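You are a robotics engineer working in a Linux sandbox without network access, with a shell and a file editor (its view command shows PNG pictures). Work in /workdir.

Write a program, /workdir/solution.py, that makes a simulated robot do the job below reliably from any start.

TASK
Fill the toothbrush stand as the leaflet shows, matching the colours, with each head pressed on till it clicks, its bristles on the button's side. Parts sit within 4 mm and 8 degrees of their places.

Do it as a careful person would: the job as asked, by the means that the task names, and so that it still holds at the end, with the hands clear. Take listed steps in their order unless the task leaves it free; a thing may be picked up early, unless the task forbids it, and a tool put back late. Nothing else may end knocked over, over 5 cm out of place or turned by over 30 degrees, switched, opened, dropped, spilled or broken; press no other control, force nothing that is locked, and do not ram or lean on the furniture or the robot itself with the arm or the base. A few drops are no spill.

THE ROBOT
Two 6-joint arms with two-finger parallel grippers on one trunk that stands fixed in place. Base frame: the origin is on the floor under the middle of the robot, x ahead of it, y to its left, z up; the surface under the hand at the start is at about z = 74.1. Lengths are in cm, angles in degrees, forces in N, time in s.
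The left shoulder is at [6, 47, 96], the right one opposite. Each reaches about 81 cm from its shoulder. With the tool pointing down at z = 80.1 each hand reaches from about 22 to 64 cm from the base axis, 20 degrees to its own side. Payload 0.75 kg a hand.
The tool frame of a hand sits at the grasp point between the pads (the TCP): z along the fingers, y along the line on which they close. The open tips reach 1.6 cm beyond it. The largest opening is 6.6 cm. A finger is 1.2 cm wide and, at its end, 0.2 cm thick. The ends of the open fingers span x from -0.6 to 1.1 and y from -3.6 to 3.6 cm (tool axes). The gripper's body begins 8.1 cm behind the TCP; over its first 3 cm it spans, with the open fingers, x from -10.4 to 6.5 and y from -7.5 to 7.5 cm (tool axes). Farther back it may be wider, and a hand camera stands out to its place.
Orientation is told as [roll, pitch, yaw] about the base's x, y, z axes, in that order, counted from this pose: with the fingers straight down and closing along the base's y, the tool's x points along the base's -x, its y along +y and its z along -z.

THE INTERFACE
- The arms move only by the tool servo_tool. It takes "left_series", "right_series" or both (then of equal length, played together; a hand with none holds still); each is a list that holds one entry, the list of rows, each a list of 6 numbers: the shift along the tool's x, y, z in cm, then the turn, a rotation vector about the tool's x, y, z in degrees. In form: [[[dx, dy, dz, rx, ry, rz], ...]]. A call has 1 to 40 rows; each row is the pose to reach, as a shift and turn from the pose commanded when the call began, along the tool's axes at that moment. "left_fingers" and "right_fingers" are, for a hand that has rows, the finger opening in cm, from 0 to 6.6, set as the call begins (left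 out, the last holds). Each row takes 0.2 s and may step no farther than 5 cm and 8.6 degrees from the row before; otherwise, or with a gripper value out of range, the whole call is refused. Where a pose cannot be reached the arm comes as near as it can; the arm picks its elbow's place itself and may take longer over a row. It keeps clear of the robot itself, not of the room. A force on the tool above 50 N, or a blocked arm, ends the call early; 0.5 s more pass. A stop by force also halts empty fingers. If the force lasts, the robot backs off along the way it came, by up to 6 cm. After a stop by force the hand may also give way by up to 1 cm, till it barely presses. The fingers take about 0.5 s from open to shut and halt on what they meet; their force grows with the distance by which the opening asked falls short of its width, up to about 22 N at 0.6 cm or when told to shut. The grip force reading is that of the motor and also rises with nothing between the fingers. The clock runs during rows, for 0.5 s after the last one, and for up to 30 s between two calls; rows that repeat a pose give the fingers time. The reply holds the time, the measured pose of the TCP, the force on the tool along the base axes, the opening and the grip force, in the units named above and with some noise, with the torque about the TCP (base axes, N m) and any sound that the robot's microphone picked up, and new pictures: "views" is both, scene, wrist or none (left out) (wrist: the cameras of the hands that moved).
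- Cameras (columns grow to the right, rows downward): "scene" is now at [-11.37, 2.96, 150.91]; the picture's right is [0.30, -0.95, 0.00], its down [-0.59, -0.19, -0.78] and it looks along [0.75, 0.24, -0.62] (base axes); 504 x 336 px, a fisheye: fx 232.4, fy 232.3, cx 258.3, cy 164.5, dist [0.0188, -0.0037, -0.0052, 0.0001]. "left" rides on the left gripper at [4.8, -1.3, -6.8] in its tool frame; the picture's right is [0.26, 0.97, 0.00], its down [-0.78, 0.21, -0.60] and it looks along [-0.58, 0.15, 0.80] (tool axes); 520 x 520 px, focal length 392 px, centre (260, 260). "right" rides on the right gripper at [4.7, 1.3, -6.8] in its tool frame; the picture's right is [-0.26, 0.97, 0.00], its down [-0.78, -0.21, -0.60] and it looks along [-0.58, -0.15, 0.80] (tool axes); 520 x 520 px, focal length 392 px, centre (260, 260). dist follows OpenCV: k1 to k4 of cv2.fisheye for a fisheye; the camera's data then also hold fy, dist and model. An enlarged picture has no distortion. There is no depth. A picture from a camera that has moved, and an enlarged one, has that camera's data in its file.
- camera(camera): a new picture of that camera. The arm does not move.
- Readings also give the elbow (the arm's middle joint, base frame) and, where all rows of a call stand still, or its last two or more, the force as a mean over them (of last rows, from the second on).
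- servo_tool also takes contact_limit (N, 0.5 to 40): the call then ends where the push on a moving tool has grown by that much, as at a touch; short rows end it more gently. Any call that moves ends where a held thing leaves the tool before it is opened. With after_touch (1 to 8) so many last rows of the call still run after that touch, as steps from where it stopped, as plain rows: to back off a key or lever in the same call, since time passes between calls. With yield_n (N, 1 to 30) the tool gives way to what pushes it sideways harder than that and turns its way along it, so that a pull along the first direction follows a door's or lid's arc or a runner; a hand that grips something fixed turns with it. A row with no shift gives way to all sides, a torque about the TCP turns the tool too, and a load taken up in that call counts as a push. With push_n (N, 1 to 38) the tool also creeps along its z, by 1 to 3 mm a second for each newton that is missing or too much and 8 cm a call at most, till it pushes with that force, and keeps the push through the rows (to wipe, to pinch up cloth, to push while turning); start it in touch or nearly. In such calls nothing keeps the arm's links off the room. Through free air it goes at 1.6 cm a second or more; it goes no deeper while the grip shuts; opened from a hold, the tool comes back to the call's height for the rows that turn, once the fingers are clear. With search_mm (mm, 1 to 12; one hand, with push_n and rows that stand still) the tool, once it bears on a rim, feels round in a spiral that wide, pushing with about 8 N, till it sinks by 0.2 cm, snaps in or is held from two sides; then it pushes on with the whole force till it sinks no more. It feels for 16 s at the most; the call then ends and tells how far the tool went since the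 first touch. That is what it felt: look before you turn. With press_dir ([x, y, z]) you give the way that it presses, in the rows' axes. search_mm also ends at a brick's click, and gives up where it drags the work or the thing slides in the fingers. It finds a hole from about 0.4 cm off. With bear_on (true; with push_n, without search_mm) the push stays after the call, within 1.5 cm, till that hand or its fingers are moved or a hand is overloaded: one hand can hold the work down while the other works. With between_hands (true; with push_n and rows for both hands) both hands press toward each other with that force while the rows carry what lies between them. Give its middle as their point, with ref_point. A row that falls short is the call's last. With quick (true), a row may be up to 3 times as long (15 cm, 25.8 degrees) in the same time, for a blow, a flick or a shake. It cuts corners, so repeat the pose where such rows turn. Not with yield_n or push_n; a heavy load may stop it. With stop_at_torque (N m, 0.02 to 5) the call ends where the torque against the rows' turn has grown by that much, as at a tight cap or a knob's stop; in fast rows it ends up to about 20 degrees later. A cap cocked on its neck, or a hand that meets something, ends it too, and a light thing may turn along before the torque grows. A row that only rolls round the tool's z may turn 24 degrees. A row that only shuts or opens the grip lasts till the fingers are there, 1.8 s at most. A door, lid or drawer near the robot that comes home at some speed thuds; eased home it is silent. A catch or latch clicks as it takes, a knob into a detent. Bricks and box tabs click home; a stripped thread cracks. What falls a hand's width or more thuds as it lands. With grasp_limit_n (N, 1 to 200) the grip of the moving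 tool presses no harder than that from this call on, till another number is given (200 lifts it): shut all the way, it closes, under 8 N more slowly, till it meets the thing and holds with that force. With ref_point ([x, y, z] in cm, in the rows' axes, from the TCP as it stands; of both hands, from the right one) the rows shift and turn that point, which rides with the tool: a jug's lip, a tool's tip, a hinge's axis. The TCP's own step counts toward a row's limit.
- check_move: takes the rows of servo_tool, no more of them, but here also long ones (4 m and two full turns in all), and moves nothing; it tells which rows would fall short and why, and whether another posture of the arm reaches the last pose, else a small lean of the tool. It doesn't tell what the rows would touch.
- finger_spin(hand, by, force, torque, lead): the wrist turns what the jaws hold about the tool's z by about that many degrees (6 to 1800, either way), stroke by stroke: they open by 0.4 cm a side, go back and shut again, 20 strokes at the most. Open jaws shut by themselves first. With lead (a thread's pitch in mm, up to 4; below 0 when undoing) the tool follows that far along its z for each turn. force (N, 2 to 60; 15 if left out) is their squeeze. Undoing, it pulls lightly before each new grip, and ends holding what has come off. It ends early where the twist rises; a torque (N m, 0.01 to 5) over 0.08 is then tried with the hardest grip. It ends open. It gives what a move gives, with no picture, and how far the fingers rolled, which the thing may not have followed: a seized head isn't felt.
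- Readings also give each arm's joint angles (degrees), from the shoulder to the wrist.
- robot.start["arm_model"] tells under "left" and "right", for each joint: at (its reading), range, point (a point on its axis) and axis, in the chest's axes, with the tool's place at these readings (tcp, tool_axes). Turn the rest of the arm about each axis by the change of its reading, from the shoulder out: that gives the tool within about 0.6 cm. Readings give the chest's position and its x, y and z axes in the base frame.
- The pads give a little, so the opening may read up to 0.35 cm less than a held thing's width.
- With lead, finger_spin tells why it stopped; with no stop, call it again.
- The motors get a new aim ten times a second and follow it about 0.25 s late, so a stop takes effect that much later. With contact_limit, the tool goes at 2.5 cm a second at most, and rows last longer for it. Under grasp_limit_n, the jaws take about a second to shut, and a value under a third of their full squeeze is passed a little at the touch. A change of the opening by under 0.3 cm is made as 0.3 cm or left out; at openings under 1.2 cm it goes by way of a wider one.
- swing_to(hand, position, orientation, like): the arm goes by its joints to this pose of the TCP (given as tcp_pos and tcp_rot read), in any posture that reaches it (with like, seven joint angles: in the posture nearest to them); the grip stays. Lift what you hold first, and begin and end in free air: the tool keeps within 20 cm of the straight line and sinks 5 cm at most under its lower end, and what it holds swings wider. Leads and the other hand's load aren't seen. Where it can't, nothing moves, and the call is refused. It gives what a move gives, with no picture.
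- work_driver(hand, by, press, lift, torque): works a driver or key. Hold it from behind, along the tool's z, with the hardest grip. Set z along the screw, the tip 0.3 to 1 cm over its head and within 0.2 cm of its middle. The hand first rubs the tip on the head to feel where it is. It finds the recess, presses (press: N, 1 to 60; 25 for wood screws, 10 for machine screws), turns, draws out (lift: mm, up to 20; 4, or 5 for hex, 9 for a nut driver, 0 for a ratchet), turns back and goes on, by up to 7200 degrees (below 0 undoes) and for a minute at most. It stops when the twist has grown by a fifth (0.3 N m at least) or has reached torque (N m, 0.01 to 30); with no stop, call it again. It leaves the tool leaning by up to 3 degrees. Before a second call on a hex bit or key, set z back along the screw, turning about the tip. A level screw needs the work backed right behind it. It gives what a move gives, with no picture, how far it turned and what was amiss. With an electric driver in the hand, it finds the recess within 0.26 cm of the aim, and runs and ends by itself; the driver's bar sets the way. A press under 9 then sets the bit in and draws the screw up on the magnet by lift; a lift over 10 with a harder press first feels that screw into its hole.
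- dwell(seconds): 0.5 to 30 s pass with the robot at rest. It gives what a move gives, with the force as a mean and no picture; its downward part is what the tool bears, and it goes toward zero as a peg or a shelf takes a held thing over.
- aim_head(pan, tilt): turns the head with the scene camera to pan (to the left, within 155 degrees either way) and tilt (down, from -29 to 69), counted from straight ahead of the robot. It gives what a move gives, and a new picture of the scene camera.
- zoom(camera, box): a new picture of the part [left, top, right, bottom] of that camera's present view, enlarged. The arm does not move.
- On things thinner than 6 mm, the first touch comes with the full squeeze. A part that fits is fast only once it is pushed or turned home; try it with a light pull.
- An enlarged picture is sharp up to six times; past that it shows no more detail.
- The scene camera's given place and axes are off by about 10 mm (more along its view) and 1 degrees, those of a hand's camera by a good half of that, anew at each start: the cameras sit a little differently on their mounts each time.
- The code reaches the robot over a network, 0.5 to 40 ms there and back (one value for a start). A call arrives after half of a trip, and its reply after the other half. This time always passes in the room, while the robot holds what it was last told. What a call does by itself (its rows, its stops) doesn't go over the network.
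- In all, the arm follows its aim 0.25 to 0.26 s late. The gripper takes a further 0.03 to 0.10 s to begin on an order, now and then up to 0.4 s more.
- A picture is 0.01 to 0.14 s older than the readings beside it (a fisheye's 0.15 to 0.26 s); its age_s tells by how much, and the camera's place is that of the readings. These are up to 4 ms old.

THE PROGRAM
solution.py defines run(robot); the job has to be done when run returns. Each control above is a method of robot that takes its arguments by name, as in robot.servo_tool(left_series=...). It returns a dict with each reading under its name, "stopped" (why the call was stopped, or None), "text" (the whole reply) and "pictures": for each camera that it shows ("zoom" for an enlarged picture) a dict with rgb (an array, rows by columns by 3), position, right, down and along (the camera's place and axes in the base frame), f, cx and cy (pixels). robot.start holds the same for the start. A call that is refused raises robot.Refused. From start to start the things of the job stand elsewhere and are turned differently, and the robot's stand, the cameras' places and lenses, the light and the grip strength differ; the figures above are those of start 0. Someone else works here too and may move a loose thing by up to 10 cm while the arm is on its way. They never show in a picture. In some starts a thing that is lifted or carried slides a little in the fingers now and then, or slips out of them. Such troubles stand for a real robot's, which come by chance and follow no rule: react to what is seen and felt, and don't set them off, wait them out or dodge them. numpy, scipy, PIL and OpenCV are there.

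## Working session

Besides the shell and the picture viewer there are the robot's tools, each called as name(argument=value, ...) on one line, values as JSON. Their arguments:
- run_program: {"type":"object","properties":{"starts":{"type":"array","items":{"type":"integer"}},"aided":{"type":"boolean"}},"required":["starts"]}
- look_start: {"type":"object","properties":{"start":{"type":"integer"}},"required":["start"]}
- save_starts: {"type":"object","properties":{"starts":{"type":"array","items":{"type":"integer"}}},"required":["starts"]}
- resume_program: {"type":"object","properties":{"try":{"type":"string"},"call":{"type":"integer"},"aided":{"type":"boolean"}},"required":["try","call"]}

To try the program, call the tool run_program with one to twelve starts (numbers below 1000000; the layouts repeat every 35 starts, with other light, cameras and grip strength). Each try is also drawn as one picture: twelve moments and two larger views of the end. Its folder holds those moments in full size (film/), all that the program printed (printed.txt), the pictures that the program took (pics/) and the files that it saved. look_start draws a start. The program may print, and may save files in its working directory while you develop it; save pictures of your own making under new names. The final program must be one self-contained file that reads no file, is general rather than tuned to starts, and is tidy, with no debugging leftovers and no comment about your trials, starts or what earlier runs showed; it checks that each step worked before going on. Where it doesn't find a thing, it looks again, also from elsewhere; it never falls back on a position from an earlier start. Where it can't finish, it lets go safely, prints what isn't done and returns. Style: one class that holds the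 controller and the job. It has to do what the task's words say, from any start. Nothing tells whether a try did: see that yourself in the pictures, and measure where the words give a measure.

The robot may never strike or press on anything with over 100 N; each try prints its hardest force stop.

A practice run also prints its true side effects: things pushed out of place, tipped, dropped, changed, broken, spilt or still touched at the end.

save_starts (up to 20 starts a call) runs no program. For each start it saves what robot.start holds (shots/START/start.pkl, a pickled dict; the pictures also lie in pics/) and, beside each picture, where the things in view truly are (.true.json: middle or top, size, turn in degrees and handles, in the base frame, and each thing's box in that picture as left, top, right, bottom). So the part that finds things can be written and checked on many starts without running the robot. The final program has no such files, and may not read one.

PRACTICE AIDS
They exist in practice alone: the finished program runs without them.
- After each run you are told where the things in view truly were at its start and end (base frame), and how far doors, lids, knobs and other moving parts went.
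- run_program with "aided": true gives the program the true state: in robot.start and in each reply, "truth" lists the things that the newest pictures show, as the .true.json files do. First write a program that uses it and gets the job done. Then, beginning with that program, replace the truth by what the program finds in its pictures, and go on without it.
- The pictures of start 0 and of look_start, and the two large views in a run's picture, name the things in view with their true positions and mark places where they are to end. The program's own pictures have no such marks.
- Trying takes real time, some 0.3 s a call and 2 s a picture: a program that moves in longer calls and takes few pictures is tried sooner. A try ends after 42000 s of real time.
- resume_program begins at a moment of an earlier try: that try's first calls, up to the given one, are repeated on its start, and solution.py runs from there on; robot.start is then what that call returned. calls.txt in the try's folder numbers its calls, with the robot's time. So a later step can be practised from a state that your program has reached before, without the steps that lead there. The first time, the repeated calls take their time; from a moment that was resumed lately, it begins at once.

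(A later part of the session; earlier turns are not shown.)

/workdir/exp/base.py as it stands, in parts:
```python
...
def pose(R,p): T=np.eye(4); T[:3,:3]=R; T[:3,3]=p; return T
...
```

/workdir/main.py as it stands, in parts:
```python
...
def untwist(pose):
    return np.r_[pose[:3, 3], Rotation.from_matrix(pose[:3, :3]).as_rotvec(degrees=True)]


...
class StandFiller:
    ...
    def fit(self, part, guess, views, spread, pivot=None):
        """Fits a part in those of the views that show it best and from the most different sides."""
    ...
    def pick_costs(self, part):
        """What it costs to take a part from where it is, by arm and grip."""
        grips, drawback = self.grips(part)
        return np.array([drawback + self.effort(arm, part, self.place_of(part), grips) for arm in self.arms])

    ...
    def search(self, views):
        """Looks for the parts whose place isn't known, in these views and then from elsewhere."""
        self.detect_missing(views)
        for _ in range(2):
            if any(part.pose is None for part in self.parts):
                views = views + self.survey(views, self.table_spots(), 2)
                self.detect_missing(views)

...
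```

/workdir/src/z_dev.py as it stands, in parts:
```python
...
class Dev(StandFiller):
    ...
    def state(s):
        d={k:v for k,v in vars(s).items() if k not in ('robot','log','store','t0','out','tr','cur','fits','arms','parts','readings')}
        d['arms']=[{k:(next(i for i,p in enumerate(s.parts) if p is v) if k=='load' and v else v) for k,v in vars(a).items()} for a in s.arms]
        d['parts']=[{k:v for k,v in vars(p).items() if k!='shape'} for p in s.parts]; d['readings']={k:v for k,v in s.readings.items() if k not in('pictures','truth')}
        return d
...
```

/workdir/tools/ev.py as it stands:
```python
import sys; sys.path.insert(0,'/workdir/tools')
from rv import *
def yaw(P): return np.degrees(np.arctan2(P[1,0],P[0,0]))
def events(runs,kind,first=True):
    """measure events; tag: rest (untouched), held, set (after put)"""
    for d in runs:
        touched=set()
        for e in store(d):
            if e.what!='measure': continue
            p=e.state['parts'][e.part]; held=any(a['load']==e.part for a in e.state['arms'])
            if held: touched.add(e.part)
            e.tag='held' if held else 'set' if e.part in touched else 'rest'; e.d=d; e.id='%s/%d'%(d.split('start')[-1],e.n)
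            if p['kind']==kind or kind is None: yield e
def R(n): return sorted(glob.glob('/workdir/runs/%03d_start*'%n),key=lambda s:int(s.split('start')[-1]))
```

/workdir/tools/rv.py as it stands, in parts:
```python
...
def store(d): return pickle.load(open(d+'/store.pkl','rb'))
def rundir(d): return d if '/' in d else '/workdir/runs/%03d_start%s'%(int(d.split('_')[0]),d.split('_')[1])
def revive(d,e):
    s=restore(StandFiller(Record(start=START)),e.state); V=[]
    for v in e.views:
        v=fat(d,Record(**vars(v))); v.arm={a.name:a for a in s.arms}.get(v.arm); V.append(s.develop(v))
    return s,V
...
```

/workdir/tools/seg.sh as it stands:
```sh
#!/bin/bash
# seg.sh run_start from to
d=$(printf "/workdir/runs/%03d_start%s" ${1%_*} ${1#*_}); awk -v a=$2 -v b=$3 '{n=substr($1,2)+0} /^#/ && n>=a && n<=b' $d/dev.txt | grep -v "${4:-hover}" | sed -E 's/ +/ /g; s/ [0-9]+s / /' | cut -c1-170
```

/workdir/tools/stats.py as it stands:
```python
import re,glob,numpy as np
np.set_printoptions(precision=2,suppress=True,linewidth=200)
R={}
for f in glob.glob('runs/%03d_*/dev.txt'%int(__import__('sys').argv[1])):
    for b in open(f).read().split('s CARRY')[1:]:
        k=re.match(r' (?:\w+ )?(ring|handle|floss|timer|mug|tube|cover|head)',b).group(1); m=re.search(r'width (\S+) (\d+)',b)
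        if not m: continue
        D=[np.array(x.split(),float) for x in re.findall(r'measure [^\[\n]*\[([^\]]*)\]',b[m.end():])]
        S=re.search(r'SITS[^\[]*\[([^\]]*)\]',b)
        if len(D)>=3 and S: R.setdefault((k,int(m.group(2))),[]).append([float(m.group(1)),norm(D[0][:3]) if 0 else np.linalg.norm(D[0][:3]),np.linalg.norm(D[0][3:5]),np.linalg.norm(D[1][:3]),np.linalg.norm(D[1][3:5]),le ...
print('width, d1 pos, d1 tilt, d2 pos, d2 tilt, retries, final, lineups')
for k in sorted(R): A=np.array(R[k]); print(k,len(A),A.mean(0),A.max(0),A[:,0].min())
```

```bash
cd /workdir && grep "CARRY\|TROUBLE\|detect" runs/020_start8/dev.txt | cut -c1-150 | sed -n '5,24p'; n=$(grep -m1 TROUBLE runs/020_start8/dev.txt | cut -d' ' -f1 | tr -d '#'); tools/seg.sh 20_8 $((n-22)) $((n+40)) | head -50
```

```text
#219 382s CARRY tube left cost 2.1 grip h4.9 tilt 45 from [50.35 37.32 74.69] tilt 0.3 yaw -120
#267 452s CARRY blue handle right cost 0.7 grip h7.6 tilt 38 from [ 50.96 -21.76  74.68] tilt 0.2 yaw 2
#317 527s CARRY green handle right cost 0.1 grip h7.6 tilt 30 from [ 50.78 -16.26  74.66] tilt 0.1 yaw 2
#336 558s TROUBLE RuntimeError: the green handle is not to be made out in the fingers
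#382 664s detect 7 views: green handle [36.24 -5.26 76.24] tilt 90.0 yaw -174; blue ring [28.14 -0.42 73.86] tilt 0.7 yaw -0
#382 664s CARRY yellow handle left cost 0.7 grip h10.6 tilt 30 from [49.33 24.15 74.69] tilt 0.1 yaw 3
#430 732s CARRY pink handle left cost 0.9 grip h10.4 tilt 8 from [49.55 18.67 74.69] tilt 0.0 yaw 2
#478 802s CARRY cover right cost 0.1 grip h6.2 tilt 23 from [28.52  3.59 73.8 ] tilt 0.2 yaw -1
#520 865s CARRY blue ring right cost 0.5 grip h2.0 tilt 15 from [28.14 -0.42 73.86] tilt 0.7 yaw -0
#560 916s CARRY yellow ring left cost 1.5 grip h2.1 tilt 38 from [ 37.92 -12.44  74.65] tilt 1.4 yaw 1
#603 980s CARRY head left cost 0.8 grip h4.0 tilt 8 from [35.49 18.19 74.66] tilt 0.1 yaw 2
#644 1035s CARRY head right cost 0.6 grip h2.9 tilt 8 from [ 36.74 -16.76  74.65] tilt 0.2 yaw 2
#685 1088s CARRY head left cost 0.1 grip h3.1 tilt 38 from [ 35.47 -11.42  74.63] tilt 0.2 yaw -29
#728 1147s CARRY head left cost 0.1 grip h3.1 tilt 38 from [ 35.44 -11.35  74.64] tilt 0.2 yaw -28
#771 1206s CARRY head left cost 0.1 grip h3.1 tilt 38 from [ 35.4  -11.48  74.65] tilt 0.2 yaw -28
#814 1265s CARRY head left cost 0.1 grip h3.1 tilt 38 from [ 35.43 -11.5   74.65] tilt 0.2 yaw -28
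#857 1323s CARRY head left cost 0.1 grip h3.1 tilt 38 from [ 35.41 -11.44  74.65] tilt 0.2 yaw -28
#900 1382s CARRY head left cost 0.1 grip h3.1 tilt 38 from [ 35.41 -11.31  74.66] tilt 0.2 yaw -30
#943 1441s CARRY head left cost 0.1 grip h3.1 tilt 38 from [ 35.38 -11.42  74.64] tilt 0.2 yaw -28
#986 1500s CARRY head left cost 0.1 grip h3.1 tilt 38 from [ 35.4  -11.47  74.63] tilt 0.2 yaw -28
#317 CARRY green handle right cost 0.1 grip h7.6 tilt 30 from [ 50.78 -16.26 74.66] tilt 0.1 yaw 2
#321 measure green handle 3 d [ 0.02 0.01 0.02 -0.01 -0.08 0.43] e0.68 c0.98 s2.7
#322 creep [-0.05 0.05 -0.12 -0.04 0.15 -0.22] [-2.6, -2.1, 1.5]
#325 measure green handle 3 d [ 0. -0.01 0.02 -0.02 -0.03 1.09] e0.64 c0.95 s1.7
#326 creep [-0.01 -0.12 -0.03 -0.09 -0.03 0.48] [-3.6, -1.5, 0.6]
#327 width 2.81 200 28.5
#328 lift [-0.07 -0.2 1.73] [0.4, 0.1, -3.6]
#329 lift [-0.11 -0.25 2.46] [-0.4, 1.1, -5.3]
#332 measure green handle 3 d [-0.03 -0.07 -0.23 0.39 -0.71 -0.35] e0.35 c0.81 s1.4
#332 put 2 [43.65 -2.48 75.21] tilt 0.0 yaw 2
#336 measure green handle 3 NONE [-0.65 -0.61 -0.35 -3.95 4.07 -2.26] e0.30 c0.69 s1.4
#336 TROUBLE RuntimeError: the green handle is not to be made out in the fingers
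#337 put None [ 51.49 -22.13 74.65] tilt 0.0 yaw -28
#341 measure green handle 3 d [-0.94 -0.95 0.03 -6.8 6.59 -1.36] e0.35 c0.65 s1.4
#344 servo_tool ['stopped in row 11 (right hand): the arm was blocked; the commanded pose is now the measured one']
#346 put None [35.38 5.39 74.65] tilt 0.0 yaw 47
#351 lower [-0.18 -1.47 -0.55] [-0.4 0.5 0.2] [1.1, 1.0, -3.8]
#352 lower [-0.16 -1.31 -0.76] [-0.3 0.4 0.4] [-3.0, -4.2, 0.0]
#357 measure green handle 3 NONE [-0.33 -0.62 -0.35 -5.74 -8.48 -1. ] e0.13 c0.43 s2.7
```

```bash
cd /workdir/runs/020_start8 && for f in pano*.jpg; do n=${f#pano}; n=${n%.jpg}; [ $n -gt 700 ] && rm $f; done; sed -n '330,333p' calls.txt | cut -c1-120; /workdir/tools/seg.sh 20_8 341 351 xxx; python3 - <<'E'
import glob,cv2,numpy as np,re
L=[l for l in open('calls.txt')][:700]
ns=[int(re.match(r'\s*(\d+)',l).group(1)) for l in L if re.search(r'\b(zoom|camera|aim_head)\b',l)]
fs=sorted((f for f in glob.glob('pics/*.png') if '/000_' not in f),key=lambda f:int(f.split('/')[-1].split('_')[0]))
M=dict(zip(ns,fs)); ims=[]
for n in (323,324,325,330,331,332,334,335,336,339,340,341):
    im=cv2.resize(cv2.imread(M[n]),(260,260)); 
    if n not in(323,330,334,339): im=im[::-1,::-1].copy()
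    cv2.putText(im,str(n),(2,12),0,.45,(0,255,255)); ims.append(im)
cv2.imwrite('/tmp/a.png',np.vstack([np.hstack(ims[:6]),np.hstack(ims[6:])]))
E
```

```text
330 551.5 s zoom
331 551.5 s zoom
332 551.5 s zoom
333 558.1 s servo_tool
#341 measure green handle 3 d [-0.94 -0.95 0.03 -6.8 6.59 -1.36] e0.35 c0.65 s1.4
#342 hover [1.82 0.6 4.28] [ 3.3 -2.7 0.9] [-2.0, -1.4, 25.2]
#343 hover [2.17 0.98 4.19] [ 7.3 -5. -0. ] [-4.7, -3.8, 39.0]
#344 servo_tool ['stopped in row 11 (right hand): the arm was blocked; the commanded pose is now the measured one']
#346 put None [35.38 5.39 74.65] tilt 0.0 yaw 47
#349 hover [-0.13 1.43 2.92] [ 0.5 -2.9 0.7] [-1.3, 3.7, 14.3]
#350 hover [ 0.26 -1.06 -1.35] [ 0.3 -0.6 -0.3] [0.5, 2.2, 1.0]
#351 lower [-0.18 -1.47 -0.55] [-0.4 0.5 0.2] [1.1, 1.0, -3.8]
```

View /tmp/a.png

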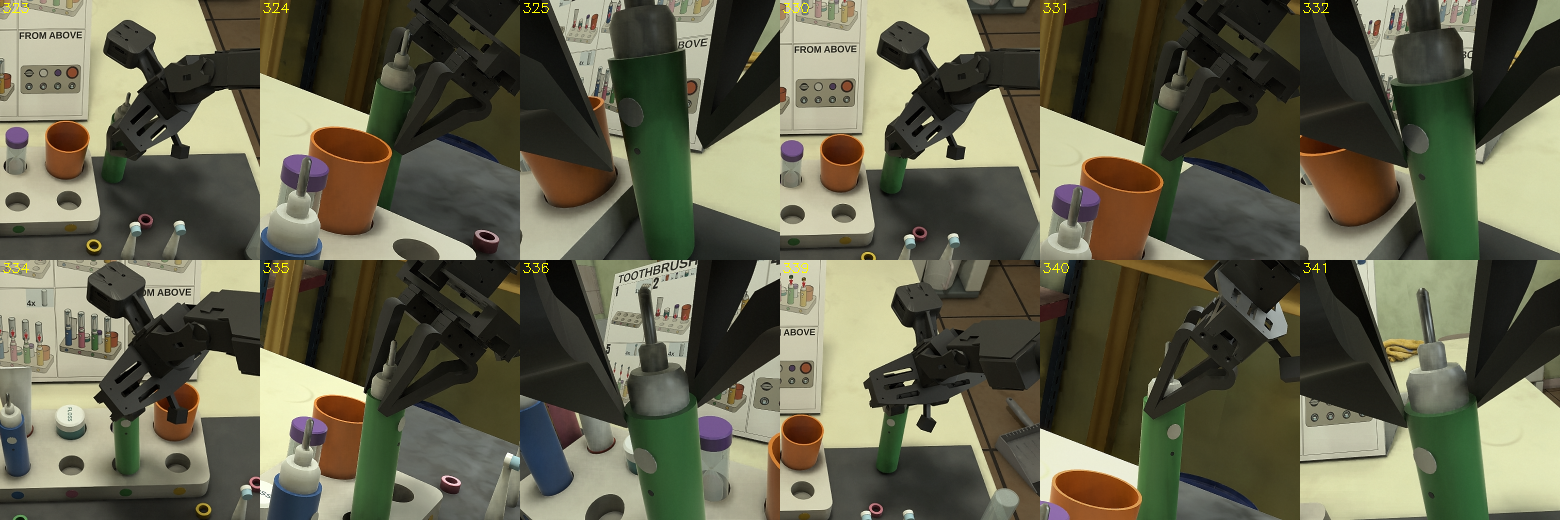

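```bash
cd /workdir && export OMP_NUM_THREADS=1 OPENBLAS_NUM_THREADS=1 && mv runs/020_start8 runs/old20_8 && cat > tools/slides.py <<'E'
import sys; sys.path.insert(0,'/workdir/tools')
from ev import *
for d in R(int(sys.argv[1])):
    print(d.split('start')[1],end=': ')
    for e in events([d],None):
        p=e.state['parts'][e.part]; t=untwist(inv(p['pose'])@e.fit.pose) if e.fit else np.zeros(6)
        if not e.fit or e.fit.quality<.3 or e.tag=='held' and (abs(t[2])>.3 or norm(t[3:5])>5) or e.tag=='rest' and norm(t[:3])>1: print('%d %s %s z%.1f t%.0f q%.2f;'%(e.n,p['kind'],e.tag[0],t[2],norm(t[3:5]),e.fit.quality if e.fit else 0),end=' ')
    print()
E
python3 tools/slides.py 20; python3 tools/stats.py 20; n=$(grep -m1 TROUBLE runs/020_start7/dev.txt | cut -d' ' -f1 | tr -d '#'); tools/seg.sh 20_7 $((n-18)) $((n+40)) | head -16; grep SITS runs/020_start45/dev.txt | grep head
```

```text
7: 230 tube r z-0.0 t0 q0.29; 237 tube h z0.1 t1 q0.25; 289 handle h z-1.3 t1 q0.62; 437 handle h z-0.4 t1 q0.60; 484 handle h z-0.0 t1 q0.30; 
14: 418 handle h z0.0 t0 q0.30; 423 handle h z0.0 t0 q0.30; 432 handle s z-0.1 t0 q0.30; 785 head h z0.0 t11 q0.36; 993 cover r z-0.0 t0 q0.27; 1114 cover h z0.0 t0 q0.27; 
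16: 246 tube h z0.1 t0 q0.25; 662 ring r z-0.0 t1 q0.25; 669 ring h z-0.2 t5 q0.43; 
18: 146 timer h z-0.0 t0 q0.25; 153 timer h z0.0 t0 q0.25; 191 tube h z0.1 t1 q0.21; 708 ring r z0.0 t0 q0.00; 740 ring r z-0.0 t0 q0.28; 747 ring h z0.0 t0 q0.28; 751 ring h z-0.0 t1 q0.22; 756 ring h z0.0 t0 q0.21; 850 head h z0.0 t7 q0.53; 1004 cover r z0.1 t1 q0.30; 1008 cover r z0.0 t0 q0.29; 
36: 189 mug h z-0.0 t0 q0.26; 193 mug h z-0.0 t0 q0.21; 289 handle h z-0.8 t0 q0.55; 490 handle h z-0.4 t0 q0.57; 
40: 
44: 141 tube h z-0.4 t2 q0.21; 151 tube h z0.1 t1 q0.21; 537 ring r z0.0 t0 q0.00; 
45: 969 cover s z0.0 t0 q0.27; 
46: 324 floss h z0.0 t0 q0.26; 330 floss h z-0.0 t0 q0.29; 768 head h z0.0 t0 q0.27; 1338 cover r z0.1 t0 q0.29; 1342 cover r z0.0 t0 q0.25; 1349 cover h z0.0 t0 q0.26; 1353 cover h z-0.0 t0 q0.26; 1361 cover s z0.1 t0 q0.29; 1378 cover s z-0.0 t0 q0.29; 1382 cover s z0.0 t0 q0.23; 1389 cover h z0.0 t1 q0.23; 1393 cover h z-0.0 t1 q0.24; 1401 cover s z0.1 t0 q0.28; 1418 cover s z0.0 t0 q0.29; 1422 cover s z0.0 t0 q0.23; 1429 cover h z0.0 t0 q0.24; 1433 cover h z0.0 t0 q0.24; 1442 cover s z0.1 t0 q0.29; 1459 cover s z0.0 t0 q0.28; 1463 cover s z0.0 t0 q0.23; 1470 cover h z-0.0 t0 q0.23; 1474 cover h z-0.0 t0 q0.23; 1482 cover s z0.1 t0 q0.27; 1499 cover s z-0.0 t0 q0.27; 1503 cover s z0.0 t0 q0.23; 1510 cover h z0.1 t2 q0.23; 1514 cover h z-0.0 t1 q0.23; 1522 cover s z0.1 t0 q0.26; 1539 cover s z-0.0 t0 q0.29; 1543 cover s z0.0 t0 q0.23; 1550 cover h z0.1 t1 q0.23; 1554 cover h z-0.0 t1 q0.22; 1563 cover s z0.1 t0 q0.28; 1580 cover s z0.0 t0 q0.29; 1584 cover s z0.0 t0 q0.23; 1591 cover h z0.1 t1 q0.22; 1595 cover h z0.0 t1 q0.22; 1603 cover s z0.1 t0 q0.30; 1620 cover s z-0.0 t0 q0.29; 1624 cover s z0.0 t0 q0.23; 1631 cover h z0.0 t0 q0.24; 1635 cover h z-0.0 t0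 q0.23; 1643 cover s z0.1 t0 q0.28; 1660 cover s z-0.0 t0 q0.27; 1664 cover s z0.0 t0 q0.23; 1671 cover h z0.0 t0 q0.23; 1675 cover h z-0.0 t0 q0.23; 1684 cover s z0.1 t0 q0.28; 1701 cover s z0.0 t0 q0.28; 1705 cover s z0.0 t0 q0.22; 1712 cover h z0.0 t1 q0.23; 1716 cover h z0.0 t1 q0.22; 1725 cover s z0.1 t0 q0.27; 1742 cover s z-0.0 t0 q0.30; 1746 cover s z0.0 t0 q0.23; 1753 cover h z0.1 t1 q0.22; 1757 cover h z-0.0 t1 q0.23; 1766 cover s z0.1 t0 q0.27; 1783 cover s z0.0 t0 q0.28; 1787 cover s z0.0 t0 q0.23; 1794 cover h z0.0 t1 q0.24; 1798 cover h z-0.0 t1 q0.23; 1807 cover s z0.1 t0 q0.30; 1824 cover s z-0.0 t0 q0.29; 1828 cover s z0.0 t0 q0.23; 1835 cover h z-0.0 t0 q0.24; 1839 cover h z-0.0 t0 q0.23; 1848 cover s z0.1 t0 q0.29; 1865 cover s z0.0 t0 q0.29; 1869 cover s z0.0 t0 q0.23; 1876 cover h z0.0 t1 q0.23; 1880 cover h z-0.0 t1 q0.23; 1888 cover s z0.1 t0 q0.27; 1905 cover s z0.0 t0 q0.28; 1909 cover s z-0.0 t0 q0.23; 1916 cover h z0.1 t0 q0.25; 1920 cover h z-0.0 t0 q0.23; 1928 cover s z0.1 t0 q0.29; 1945 cover s z0.0 t0 q0.29; 1949 cover s z0.0 t0 q0.23; 1956 cover h z0.0 t1 q0.24; 1960 cover h z-0.0 t0 q0.23; 1968 cover s z0.1 t0 q0.29; 1985 cover s z-0.0 t0 q0.28; 1989 cover s z0.0 t0 q0.22; 1996 cover h z-0.0 t0 q0.23; 2000 cover h z0.0 t0 q0.23; 2009 cover s z0.1 t0 q0.28; 2026 cover s z0.0 t0 q0.29; 2030 cover s z0.0 t0 q0.23; 2037 cover h z0.1 t2 q0.24; 2041 cover h z-0.0 t1 q0.24; 2431 cover r z0.0 t0 q0.26; 2435 cover r z0.0 t0 q0.22; 2442 cover h z0.1 t0 q0.23; 2446 cover h z-0.0 t0 q0.24; 2450 cover h z-0.0 t0 q0.23; 2464 cover s z-0.0 t0 q0.27; 2496 cover h z-0.0 t0 q0.25; 2502 cover h z0.0 t1 q0.28; 2516 cover s z-0.0 t0 q0.27; 2548 cover h z-0.0 t1 q0.23; 2554 cover h z0.0 t1 q0.21; 2568 cover s z0.0 t0 q0.27; 2585 cover r z0.0 t0 q0.00; 2642 cover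 r z0.0 t0 q0.00; 2670 cover r z-0.0 t0 q0.22; 2674 cover r z0.0 t0 q0.00; 2703 cover r z0.0 t0 q0.00; 2734 cover r z0.0 t0 q0.00; 2762 cover r z0.0 t0 q0.00; 
width, d1 pos, d1 tilt, d2 pos, d2 tilt, retries, final, lineups
('cover', 200) 30 [2.77 0.09 0.44 0.07 0.43 3.07 0.07 2.5 ] [2.83 0.24 1.03 0.25 1.28 5.   0.16 5.  ] 2.68
('floss', 200) 9 [3.52 0.07 0.34 0.04 0.24 1.   0.09 3.44] [3.55 0.12 0.68 0.08 0.45 1.   0.23 6.  ] 3.49
('handle', 200) 32 [2.79 0.18 0.62 0.1  0.54 1.09 0.09 3.75] [ 2.83  1.33  1.58  0.39  1.36  2.    0.14 12.  ] 2.75
('head', 200) 32 [1.21 0.08 1.53 0.04 0.54 3.12 0.08 4.  ] [ 1.34  0.33 10.52  0.14  2.61  5.    0.16 18.  ] 1.04
('mug', 200) 9 [5.16 0.1  0.45 0.07 0.44 1.11 0.06 3.  ] [5.31 0.17 0.77 0.15 1.02 2.   0.09 5.  ] 5.0
('ring', 12) 32 [1.69 0.08 0.51 0.06 0.41 3.12 0.07 2.72] [1.74 0.24 5.08 0.21 3.29 5.   0.15 7.  ] 1.6
('timer', 200) 9 [2.46 0.07 0.48 0.04 0.36 1.   0.12 3.56] [2.69 0.18 1.28 0.09 1.08 1.   0.24 7.  ] 2.39
('tube', 15) 8 [2.7  0.21 1.32 0.11 1.05 1.25 0.09 5.5 ] [ 2.85  0.62  2.69  0.27  2.74  2.    0.2  11.  ] 2.41
#1135 CARRY cover right cost 0.7 grip h5.8 tilt 0 from [ 22.08 -32.76 74.24] tilt 0.3 yaw 4
#1139 measure cover 3 d [ 0.06 -0.02 0.08 -0.25 -0.27 0.73] e0.48 c0.87 s2.2
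#1140 creep [ 0.1 -0.07 0.04 -0.16 -0.27 -0.12] [0.2, -1.1, 1.4]
#1143 measure cover 3 d [ 0. 0.03 -0.02 -0.01 -0.12 0.41] e0.43 c0.77 s1.9
#1144 creep [-0.04 0.09 -0.03 -0.09 -0.27 -0.31] [-0.3, -0.5, 2.0]
#1145 width 2.74 200 22.9
#1146 lift [ 0.03 -0.14 2.03] [0.7, 0.6, -3.8]
#1147 lift [ 0.02 -0.14 3. ] [0.7, 1.7, -1.7]
#1150 measure cover 3 d [ 0.03 -0. -0.02 -0.05 -0.3 0.04] e0.49 c0.82 s1.8
#1150 put 3 [ 38.64 -27.09 86.74] tilt 0.3 yaw 47
#1151 servo_tool ['stopped in row 16 (right hand): the held thing left the tool; the commanded pose is now the measured one']
#1151 TROUBLE RuntimeError: the right arm stopped early (stopped in row 16 (right hand): the held thing left the tool; the commanded pose is now the measured one)
#1172 servo_tool ['heard: thud']
#1176 detect 7 views: cover MISSING
#1188 detect 11 views: cover MISSING
#760 1121s  SITS head True [-0.06 -0.11 -0.02 -0.02  0.15  0.6 ]
#814 1207s  SITS head True [ 0.04 -0.01 -0.06 -0.11 -0.25 -0.01]
#867 1285s  SITS head True [ 0.04 -0.02  0.07 -0.71 -0.56 -4.25]
#916 1348s  SITS head True [ 0.03  0.01 -0.03  0.66 -0.88  6.85]
```

```bash
cd /workdir && export OMP_NUM_THREADS=1 OPENBLAS_NUM_THREADS=1 && grep "CARRY\|detect" runs/020_start46/dev.txt | cut -c1-120 | sed -n '20,25p;41,58p'; python3 - <<'E'
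import sys; sys.path.insert(0,'/workdir/tools')
from ev import *
d=rundir('20_46'); e=[e for e in store(d) if e.what=='carry' and e.n>1330][0]; s,_=revive(d,e)
for p in s.parts:
    if p.kind=='cover': print(p.done,None if p.pose is None else (p.pose[:3,3],p.pose[:3,2],s.pick_costs(p).min()))
import glob
f=min(glob.glob(d+'/pano*.jpg'),key=lambda f:abs(int(f.split('pano')[1][:-4])-1330)); a=cv2.resize(cv2.imread(f),None,fx=.42,fy=.42,interpolation=cv2.INTER_AREA)
d=rundir('20_7'); f=min(glob.glob(d+'/pano*.jpg'),key=lambda f:abs(int(f.split('pano')[1][:-4])-1162)); b=cv2.resize(cv2.imread(f),None,fx=.42,fy=.42,interpolation=cv2.INTER_AREA)
cv2.imwrite('/tmp/a.png',np.hstack([a,b]))
E
```

```text
#653 1158s CARRY blue ring left cost 0.7 grip h2.0 tilt 23 from [40.27 24.35 74.04] tilt 0.2 yaw -1
#704 1228s CARRY pink ring left cost 2.6 grip h2.0 tilt 23 from [42.11 -5.84 74.03] tilt 3.0 yaw -1
#753 1294s CARRY head right cost 0.3 grip h2.9 tilt 23 from [42.87 -9.99 73.99] tilt 0.1 yaw 14
#793 1342s CARRY head right cost 0.1 grip h2.9 tilt 23 from [ 44.18 -15.12  74.02] tilt 0.2 yaw 16
#849 1412s CARRY head right cost 0.1 grip h2.9 tilt 23 from [47.6  -8.04 74.07] tilt 0.3 yaw 16
#889 1457s CARRY head right cost 0.1 grip h2.9 tilt 23 from [47.78 -8.07 74.07] tilt 0.3 yaw 15
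#1535 2228s CARRY cover right cost 0.0 grip h5.7 tilt 30 from [38.05  5.22 74.05] tilt 0.2 yaw 14
#1576 2282s CARRY cover right cost 0.0 grip h5.7 tilt 30 from [37.97  5.3  74.05] tilt 0.2 yaw 14
#1616 2331s CARRY cover right cost 0.0 grip h5.7 tilt 30 from [38.15  5.22 74.04] tilt 0.1 yaw 15
#1656 2381s CARRY cover right cost 0.0 grip h5.7 tilt 30 from [37.92  5.18 74.04] tilt 0.1 yaw 14
#1697 2434s CARRY cover right cost 0.0 grip h5.7 tilt 30 from [37.86  5.19 74.03] tilt 0.1 yaw 14
#1738 2487s CARRY cover right cost 0.0 grip h5.7 tilt 30 from [38.04  5.21 74.05] tilt 0.1 yaw 14
#1779 2541s CARRY cover right cost 0.0 grip h5.7 tilt 30 from [37.96  5.23 74.03] tilt 0.2 yaw 13
#1820 2594s CARRY cover right cost 0.0 grip h5.7 tilt 30 from [37.97  5.19 74.04] tilt 0.2 yaw 15
#1861 2647s CARRY cover right cost 0.0 grip h5.7 tilt 30 from [37.97  5.27 74.04] tilt 0.1 yaw 15
#1901 2697s CARRY cover right cost 0.0 grip h5.7 tilt 30 from [37.97  5.14 74.05] tilt 0.1 yaw 14
#1941 2747s CARRY cover right cost 0.0 grip h5.7 tilt 30 from [38.01  5.28 74.04] tilt 0.2 yaw 15
#1981 2797s CARRY cover right cost 0.0 grip h5.7 tilt 30 from [38.    5.35 74.05] tilt 0.1 yaw 14
#2022 2851s CARRY cover right cost 0.0 grip h5.7 tilt 30 from [37.92  5.22 74.04] tilt 0.1 yaw 15
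#2089 2959s detect 9 views: yellow ring [49.9  -8.74 74.13] tilt 1.5 yaw 0
#2089 2959s CARRY yellow ring right cost 0.0 grip h2.1 tilt 30 from [49.9  -8.74 74.13] tilt 1.5 yaw 0
#2143 3031s CARRY head left cost 0.4 grip h2.8 tilt 8 from [34.34 23.14 74.06] tilt 0.3 yaw 14
#2196 3097s CARRY head left cost 0.4 grip h2.8 tilt 8 from [33.03 28.36 74.03] tilt 0.5 yaw 13
#2255 3180s CARRY head right cost 0.5 grip h3.9 tilt 23 from [ 53.69 -20.13  74.07] tilt 0.3 yaw 28
False (array([28.99,  9.79, 73.09]), array([0., 0., 1.]), np.float64(0.07186670245113255))
False (array([30.89, -1.35, 73.08]), array([0., 0., 1.]), np.float64(0.06375447675149035))
False (array([33.56, 39.69, 73.99]), array([-0., -0.,  1.]), np.float64(0.30613839904560747))
False (array([ 62.78, -15.53,  74.44]), array([ 0.97,  0.23, -0.01]), np.float64(7.94723229512018))
```

View /tmp/a.png

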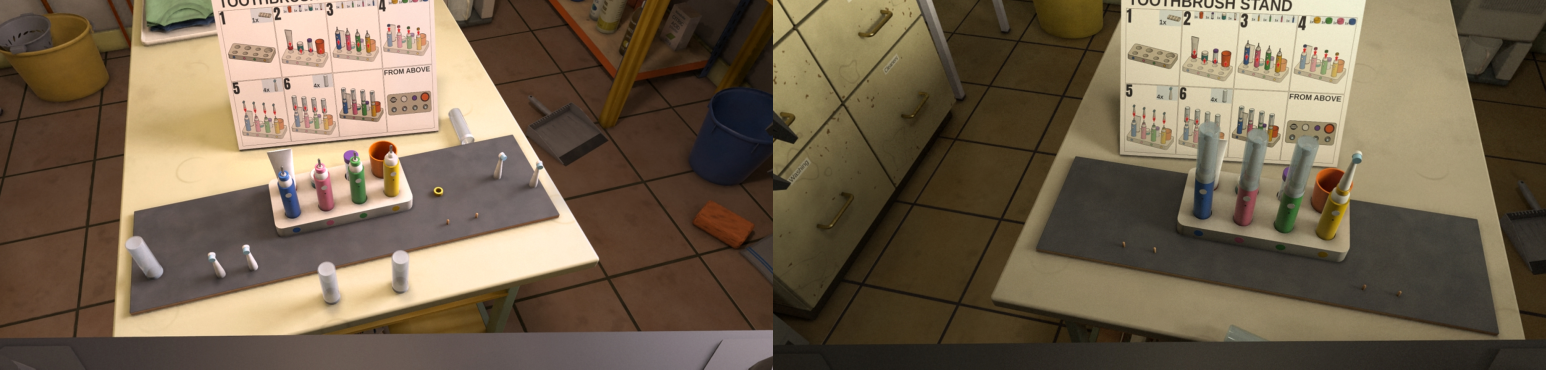

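```bash
cd /workdir && export OMP_NUM_THREADS=1 OPENBLAS_NUM_THREADS=1 && tools/seg.sh 20_46 2580 2710 | cut -c1-130| head -14; python3 - <<'E'
import sys; sys.path.insert(0,'/workdir/tools')
from ev import *
d=rundir('20_46'); e=[e for e in store(d) if e.what=='carry' and e.n>1330][0]; s,_=revive(d,e)
for p in s.parts:
    if p.name=='yellow ring': print(p.pose[:3,3],p.pose[:3,2],s.pick_costs(p).min(),s.mat_top)
E
tools/seg.sh 20_45 880 916 "hover\|press \|lift\|creep"; python3 tools/rv.py 20_46 2585 2670 20_45 916 867 20_18 191 20_36 193
```

```text
#2581 CARRY cover right cost 12.8 grip h1.2 tilt 120 from [ 62.78 -15.53 74.44] tilt 90.5 yaw -83
#2585 measure cover 3 NONE [-0.04 0.14 -0.04 0.01 -0.24 -1.42] e0.39 c0.50 s1.4
#2585 TROUBLE RuntimeError: the cover is not where it was
#2609 ends cover False 0.03
#2609 detect 7 views: cover [ 62.83 -15.49 74.47] tilt 90.7 yaw -83
#2638 ends cover False 0.00
#2638 detect 9 views: cover [ 62.82 -15.43 74.51] tilt 91.0 yaw 137
#2638 CARRY cover right cost 10.9 grip h1.1 tilt 123 from [ 62.82 -15.43 74.51] tilt 91.0 yaw 137
#2642 measure cover 3 NONE [ 0.03 0.05 -0.08 -0.28 -0.81 0.5 ] e0.39 c0.50 s1.5
#2642 TROUBLE RuntimeError: the cover is not where it was
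#2666 ends cover False 0.03
#2666 detect 7 views: cover [ 62.8 -15.58 74.49] tilt 90.6 yaw 126
#2666 CARRY cover right cost 10.6 grip h1.2 tilt 118 from [ 62.8 -15.58 74.49] tilt 90.6 yaw 126
#2670 measure cover 3 d [-0.01 0.19 -0.02 0.21 -0.38 0.19] e0.39 c0.55 s1.7
[ 18.   -19.17  74.79] [ 1.  -0.1 -0. ] inf 73.9707765708777
#880 CARRY head right cost 0.2 grip h2.9 tilt 15 from [ 35. -20.38 75.28] tilt 0.2 yaw -3
#884 measure head 3 d [ 0.03 0.03 -0.03 0.17 -0.14 0.29] e0.63 c0.91 s2.3
#888 measure head 3 d [-0. 0.01 0.04 -0.05 -0.05 -0.2 ] e0.60 c0.89 s1.3
#890 width 1.23 200 21.8
#895 measure head 3 d [ 0.1 0.06 -0.02 0.61 -0.83 -0.05] e0.61 c1.00 s0.4
#895 put 3 [ 42.96 -12.78 88.68] tilt 0.3 yaw -3
#899 measure head 3 d [ 0.07 0.04 -0.03 0.56 -0.77 -0.08] e0.70 c1.00 s0.6
#899 measure yellow handle 3 d [-0.01 -0.03 0. 0.02 0.08 0.5 ] e0.64 c0.96 s1.5
#905 measure head 3 d [-0.04 -0.03 0.01 0.02 -0.2 -0.08] e0.68 c0.98 s0.6
#905 measure yellow handle 3 d [-0.01 -0. -0. 0.02 -0.01 0.42] e0.62 c0.97 s1.5
#910 servo_tool ['heard: snap']
#916 measure head 3 d [ 0.03 0.01 -0.03 0.66 -0.88 6.85] e0.65 c0.96 s2.4
#916 SITS head True [ 0.03 0.01 -0.03 0.66 -0.88 6.85]
```

View /tmp/a.png

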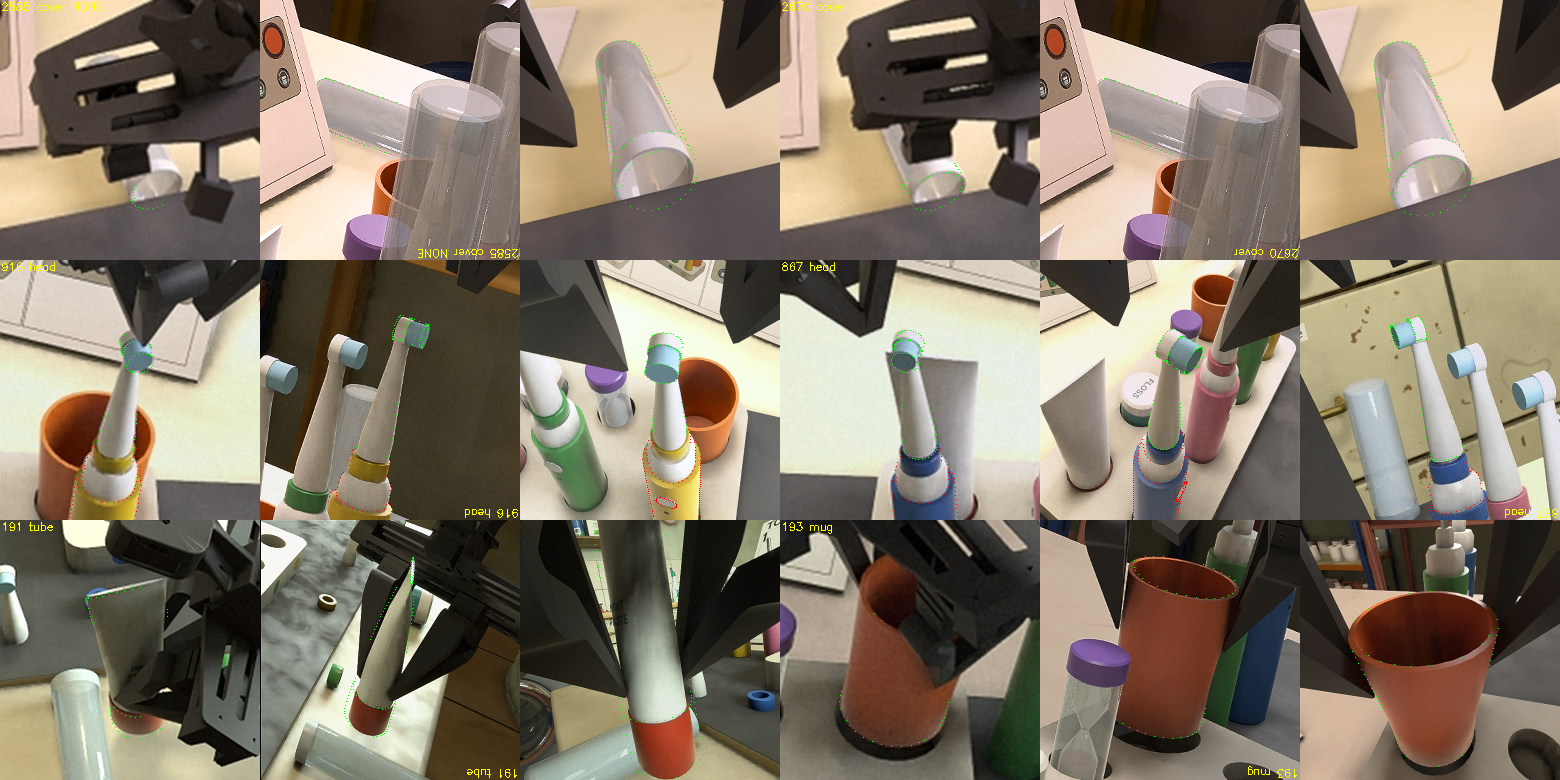

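```bash
cd /workdir && cat > /tmp/sq.py <<'E'
def run(robot):
    for f in FORCES:
        r=robot.servo_tool(left_series=[[[0]*6]*10],left_fingers=0,grasp_limit_n=f); print(f,r['left_width'],r['left_gripper_force'],[l for l in r['text'].split('\n') if 'heard' in l])
    r=robot.dwell(seconds=20); print(r['left_width'])
E
(echo "FORCES=[5,7,9,11]"; cat /tmp/sq.py) > solution.py
```

```text
(no output)
```

resume_program(try="020_start40", call=274)

```text
start 40: the program ran to its end; ended at 503 s after 5 calls; force stops 0; side effects: ts paste is still touched; picture: runs/021_start40/film.png
truly, at the start (base frame, cm): blue toothbrush handle middle [46.3, -31.3, 82.1], turned -99.0 degrees; blue marker ring middle [34.0, -2.2, 74.9], turned 174.0 degrees; brush head cover middle [29.5, 15.4, 75.1], turned 79.0 degrees; pink toothbrush handle middle [52.7, 7.8, 82.1], turned -99.0 degrees; pink marker ring middle [37.8, -7.2, 74.9], turned 105.0 degrees; brush head cover middle [28.9, -33.9, 79.4], turned -1.0 degrees; green toothbrush handle middle [47.2, -26.0, 82.1], turned -99.0 degrees; green marker ring middle [37.8, -2.3, 74.9], turned -162.0 degrees; brush head cover middle [55.9, 24.8, 79.4], turned 102.0 degrees; yellow toothbrush handle middle [53.5, 13.1, 82.1], turned -99.0 degrees; yellow marker ring middle [33.4, -18.8, 74.9], turned 50.0 degrees; brush head cover middle [55.4, -18.5, 78.6], turned 174.0 degrees; mint toothpaste tube middle [67.5, 14.1, 80.3], turned -55.0 degrees; dental floss dispenser middle [27.2, -8.2, 76.1], turned -162.0 degrees; sand timer middle [68.1, 20.7, 77.8], turned 2.0 degrees; tooth mug middle [42.5, -38.2, 78.3], turned -54.0 degrees
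truly, at the end (base frame, cm): blue toothbrush handle middle [46.3, -31.3, 82.1], turned -99.0 degrees; blue marker ring middle [34.0, -2.2, 74.9], turned 174.0 degrees; brush head cover middle [29.5, 15.4, 75.1], turned 79.0 degrees; pink toothbrush handle middle [52.7, 7.8, 82.1], turned -99.0 degrees; pink marker ring middle [37.8, -7.2, 74.9], turned 105.0 degrees; brush head cover middle [28.9, -33.9, 79.4], turned -1.0 degrees; green toothbrush handle middle [47.2, -26.0, 82.1], turned -99.0 degrees; green marker ring middle [37.8, -2.3, 74.9], turned -162.0 degrees; brush head cover middle [55.9, 24.8, 79.4], turned 102.0 degrees; yellow toothbrush handle middle [34.3, -12.2, 82.1], turned -114.0 degrees; yellow marker ring middle [33.4, -18.8, 74.9], turned 50.0 degrees; brush head cover middle [55.4, -18.5, 78.6], turned 174.0 degrees; mint toothpaste tube middle [67.6, 14.1, 80.3], turned -55.0 degrees; dental floss dispenser middle [49.9, -5.7, 77.5], turned -169.0 degrees; sand timer middle [48.9, -12.4, 79.1], turned 5.0 degrees; tooth mug middle [47.8, -18.9, 78.9], turned -113.0 degrees
5 2.69 3.9 []
7 2.66 5.3 []
9 2.59 7.5 []
11 2.55 9.6 []
2.55
```

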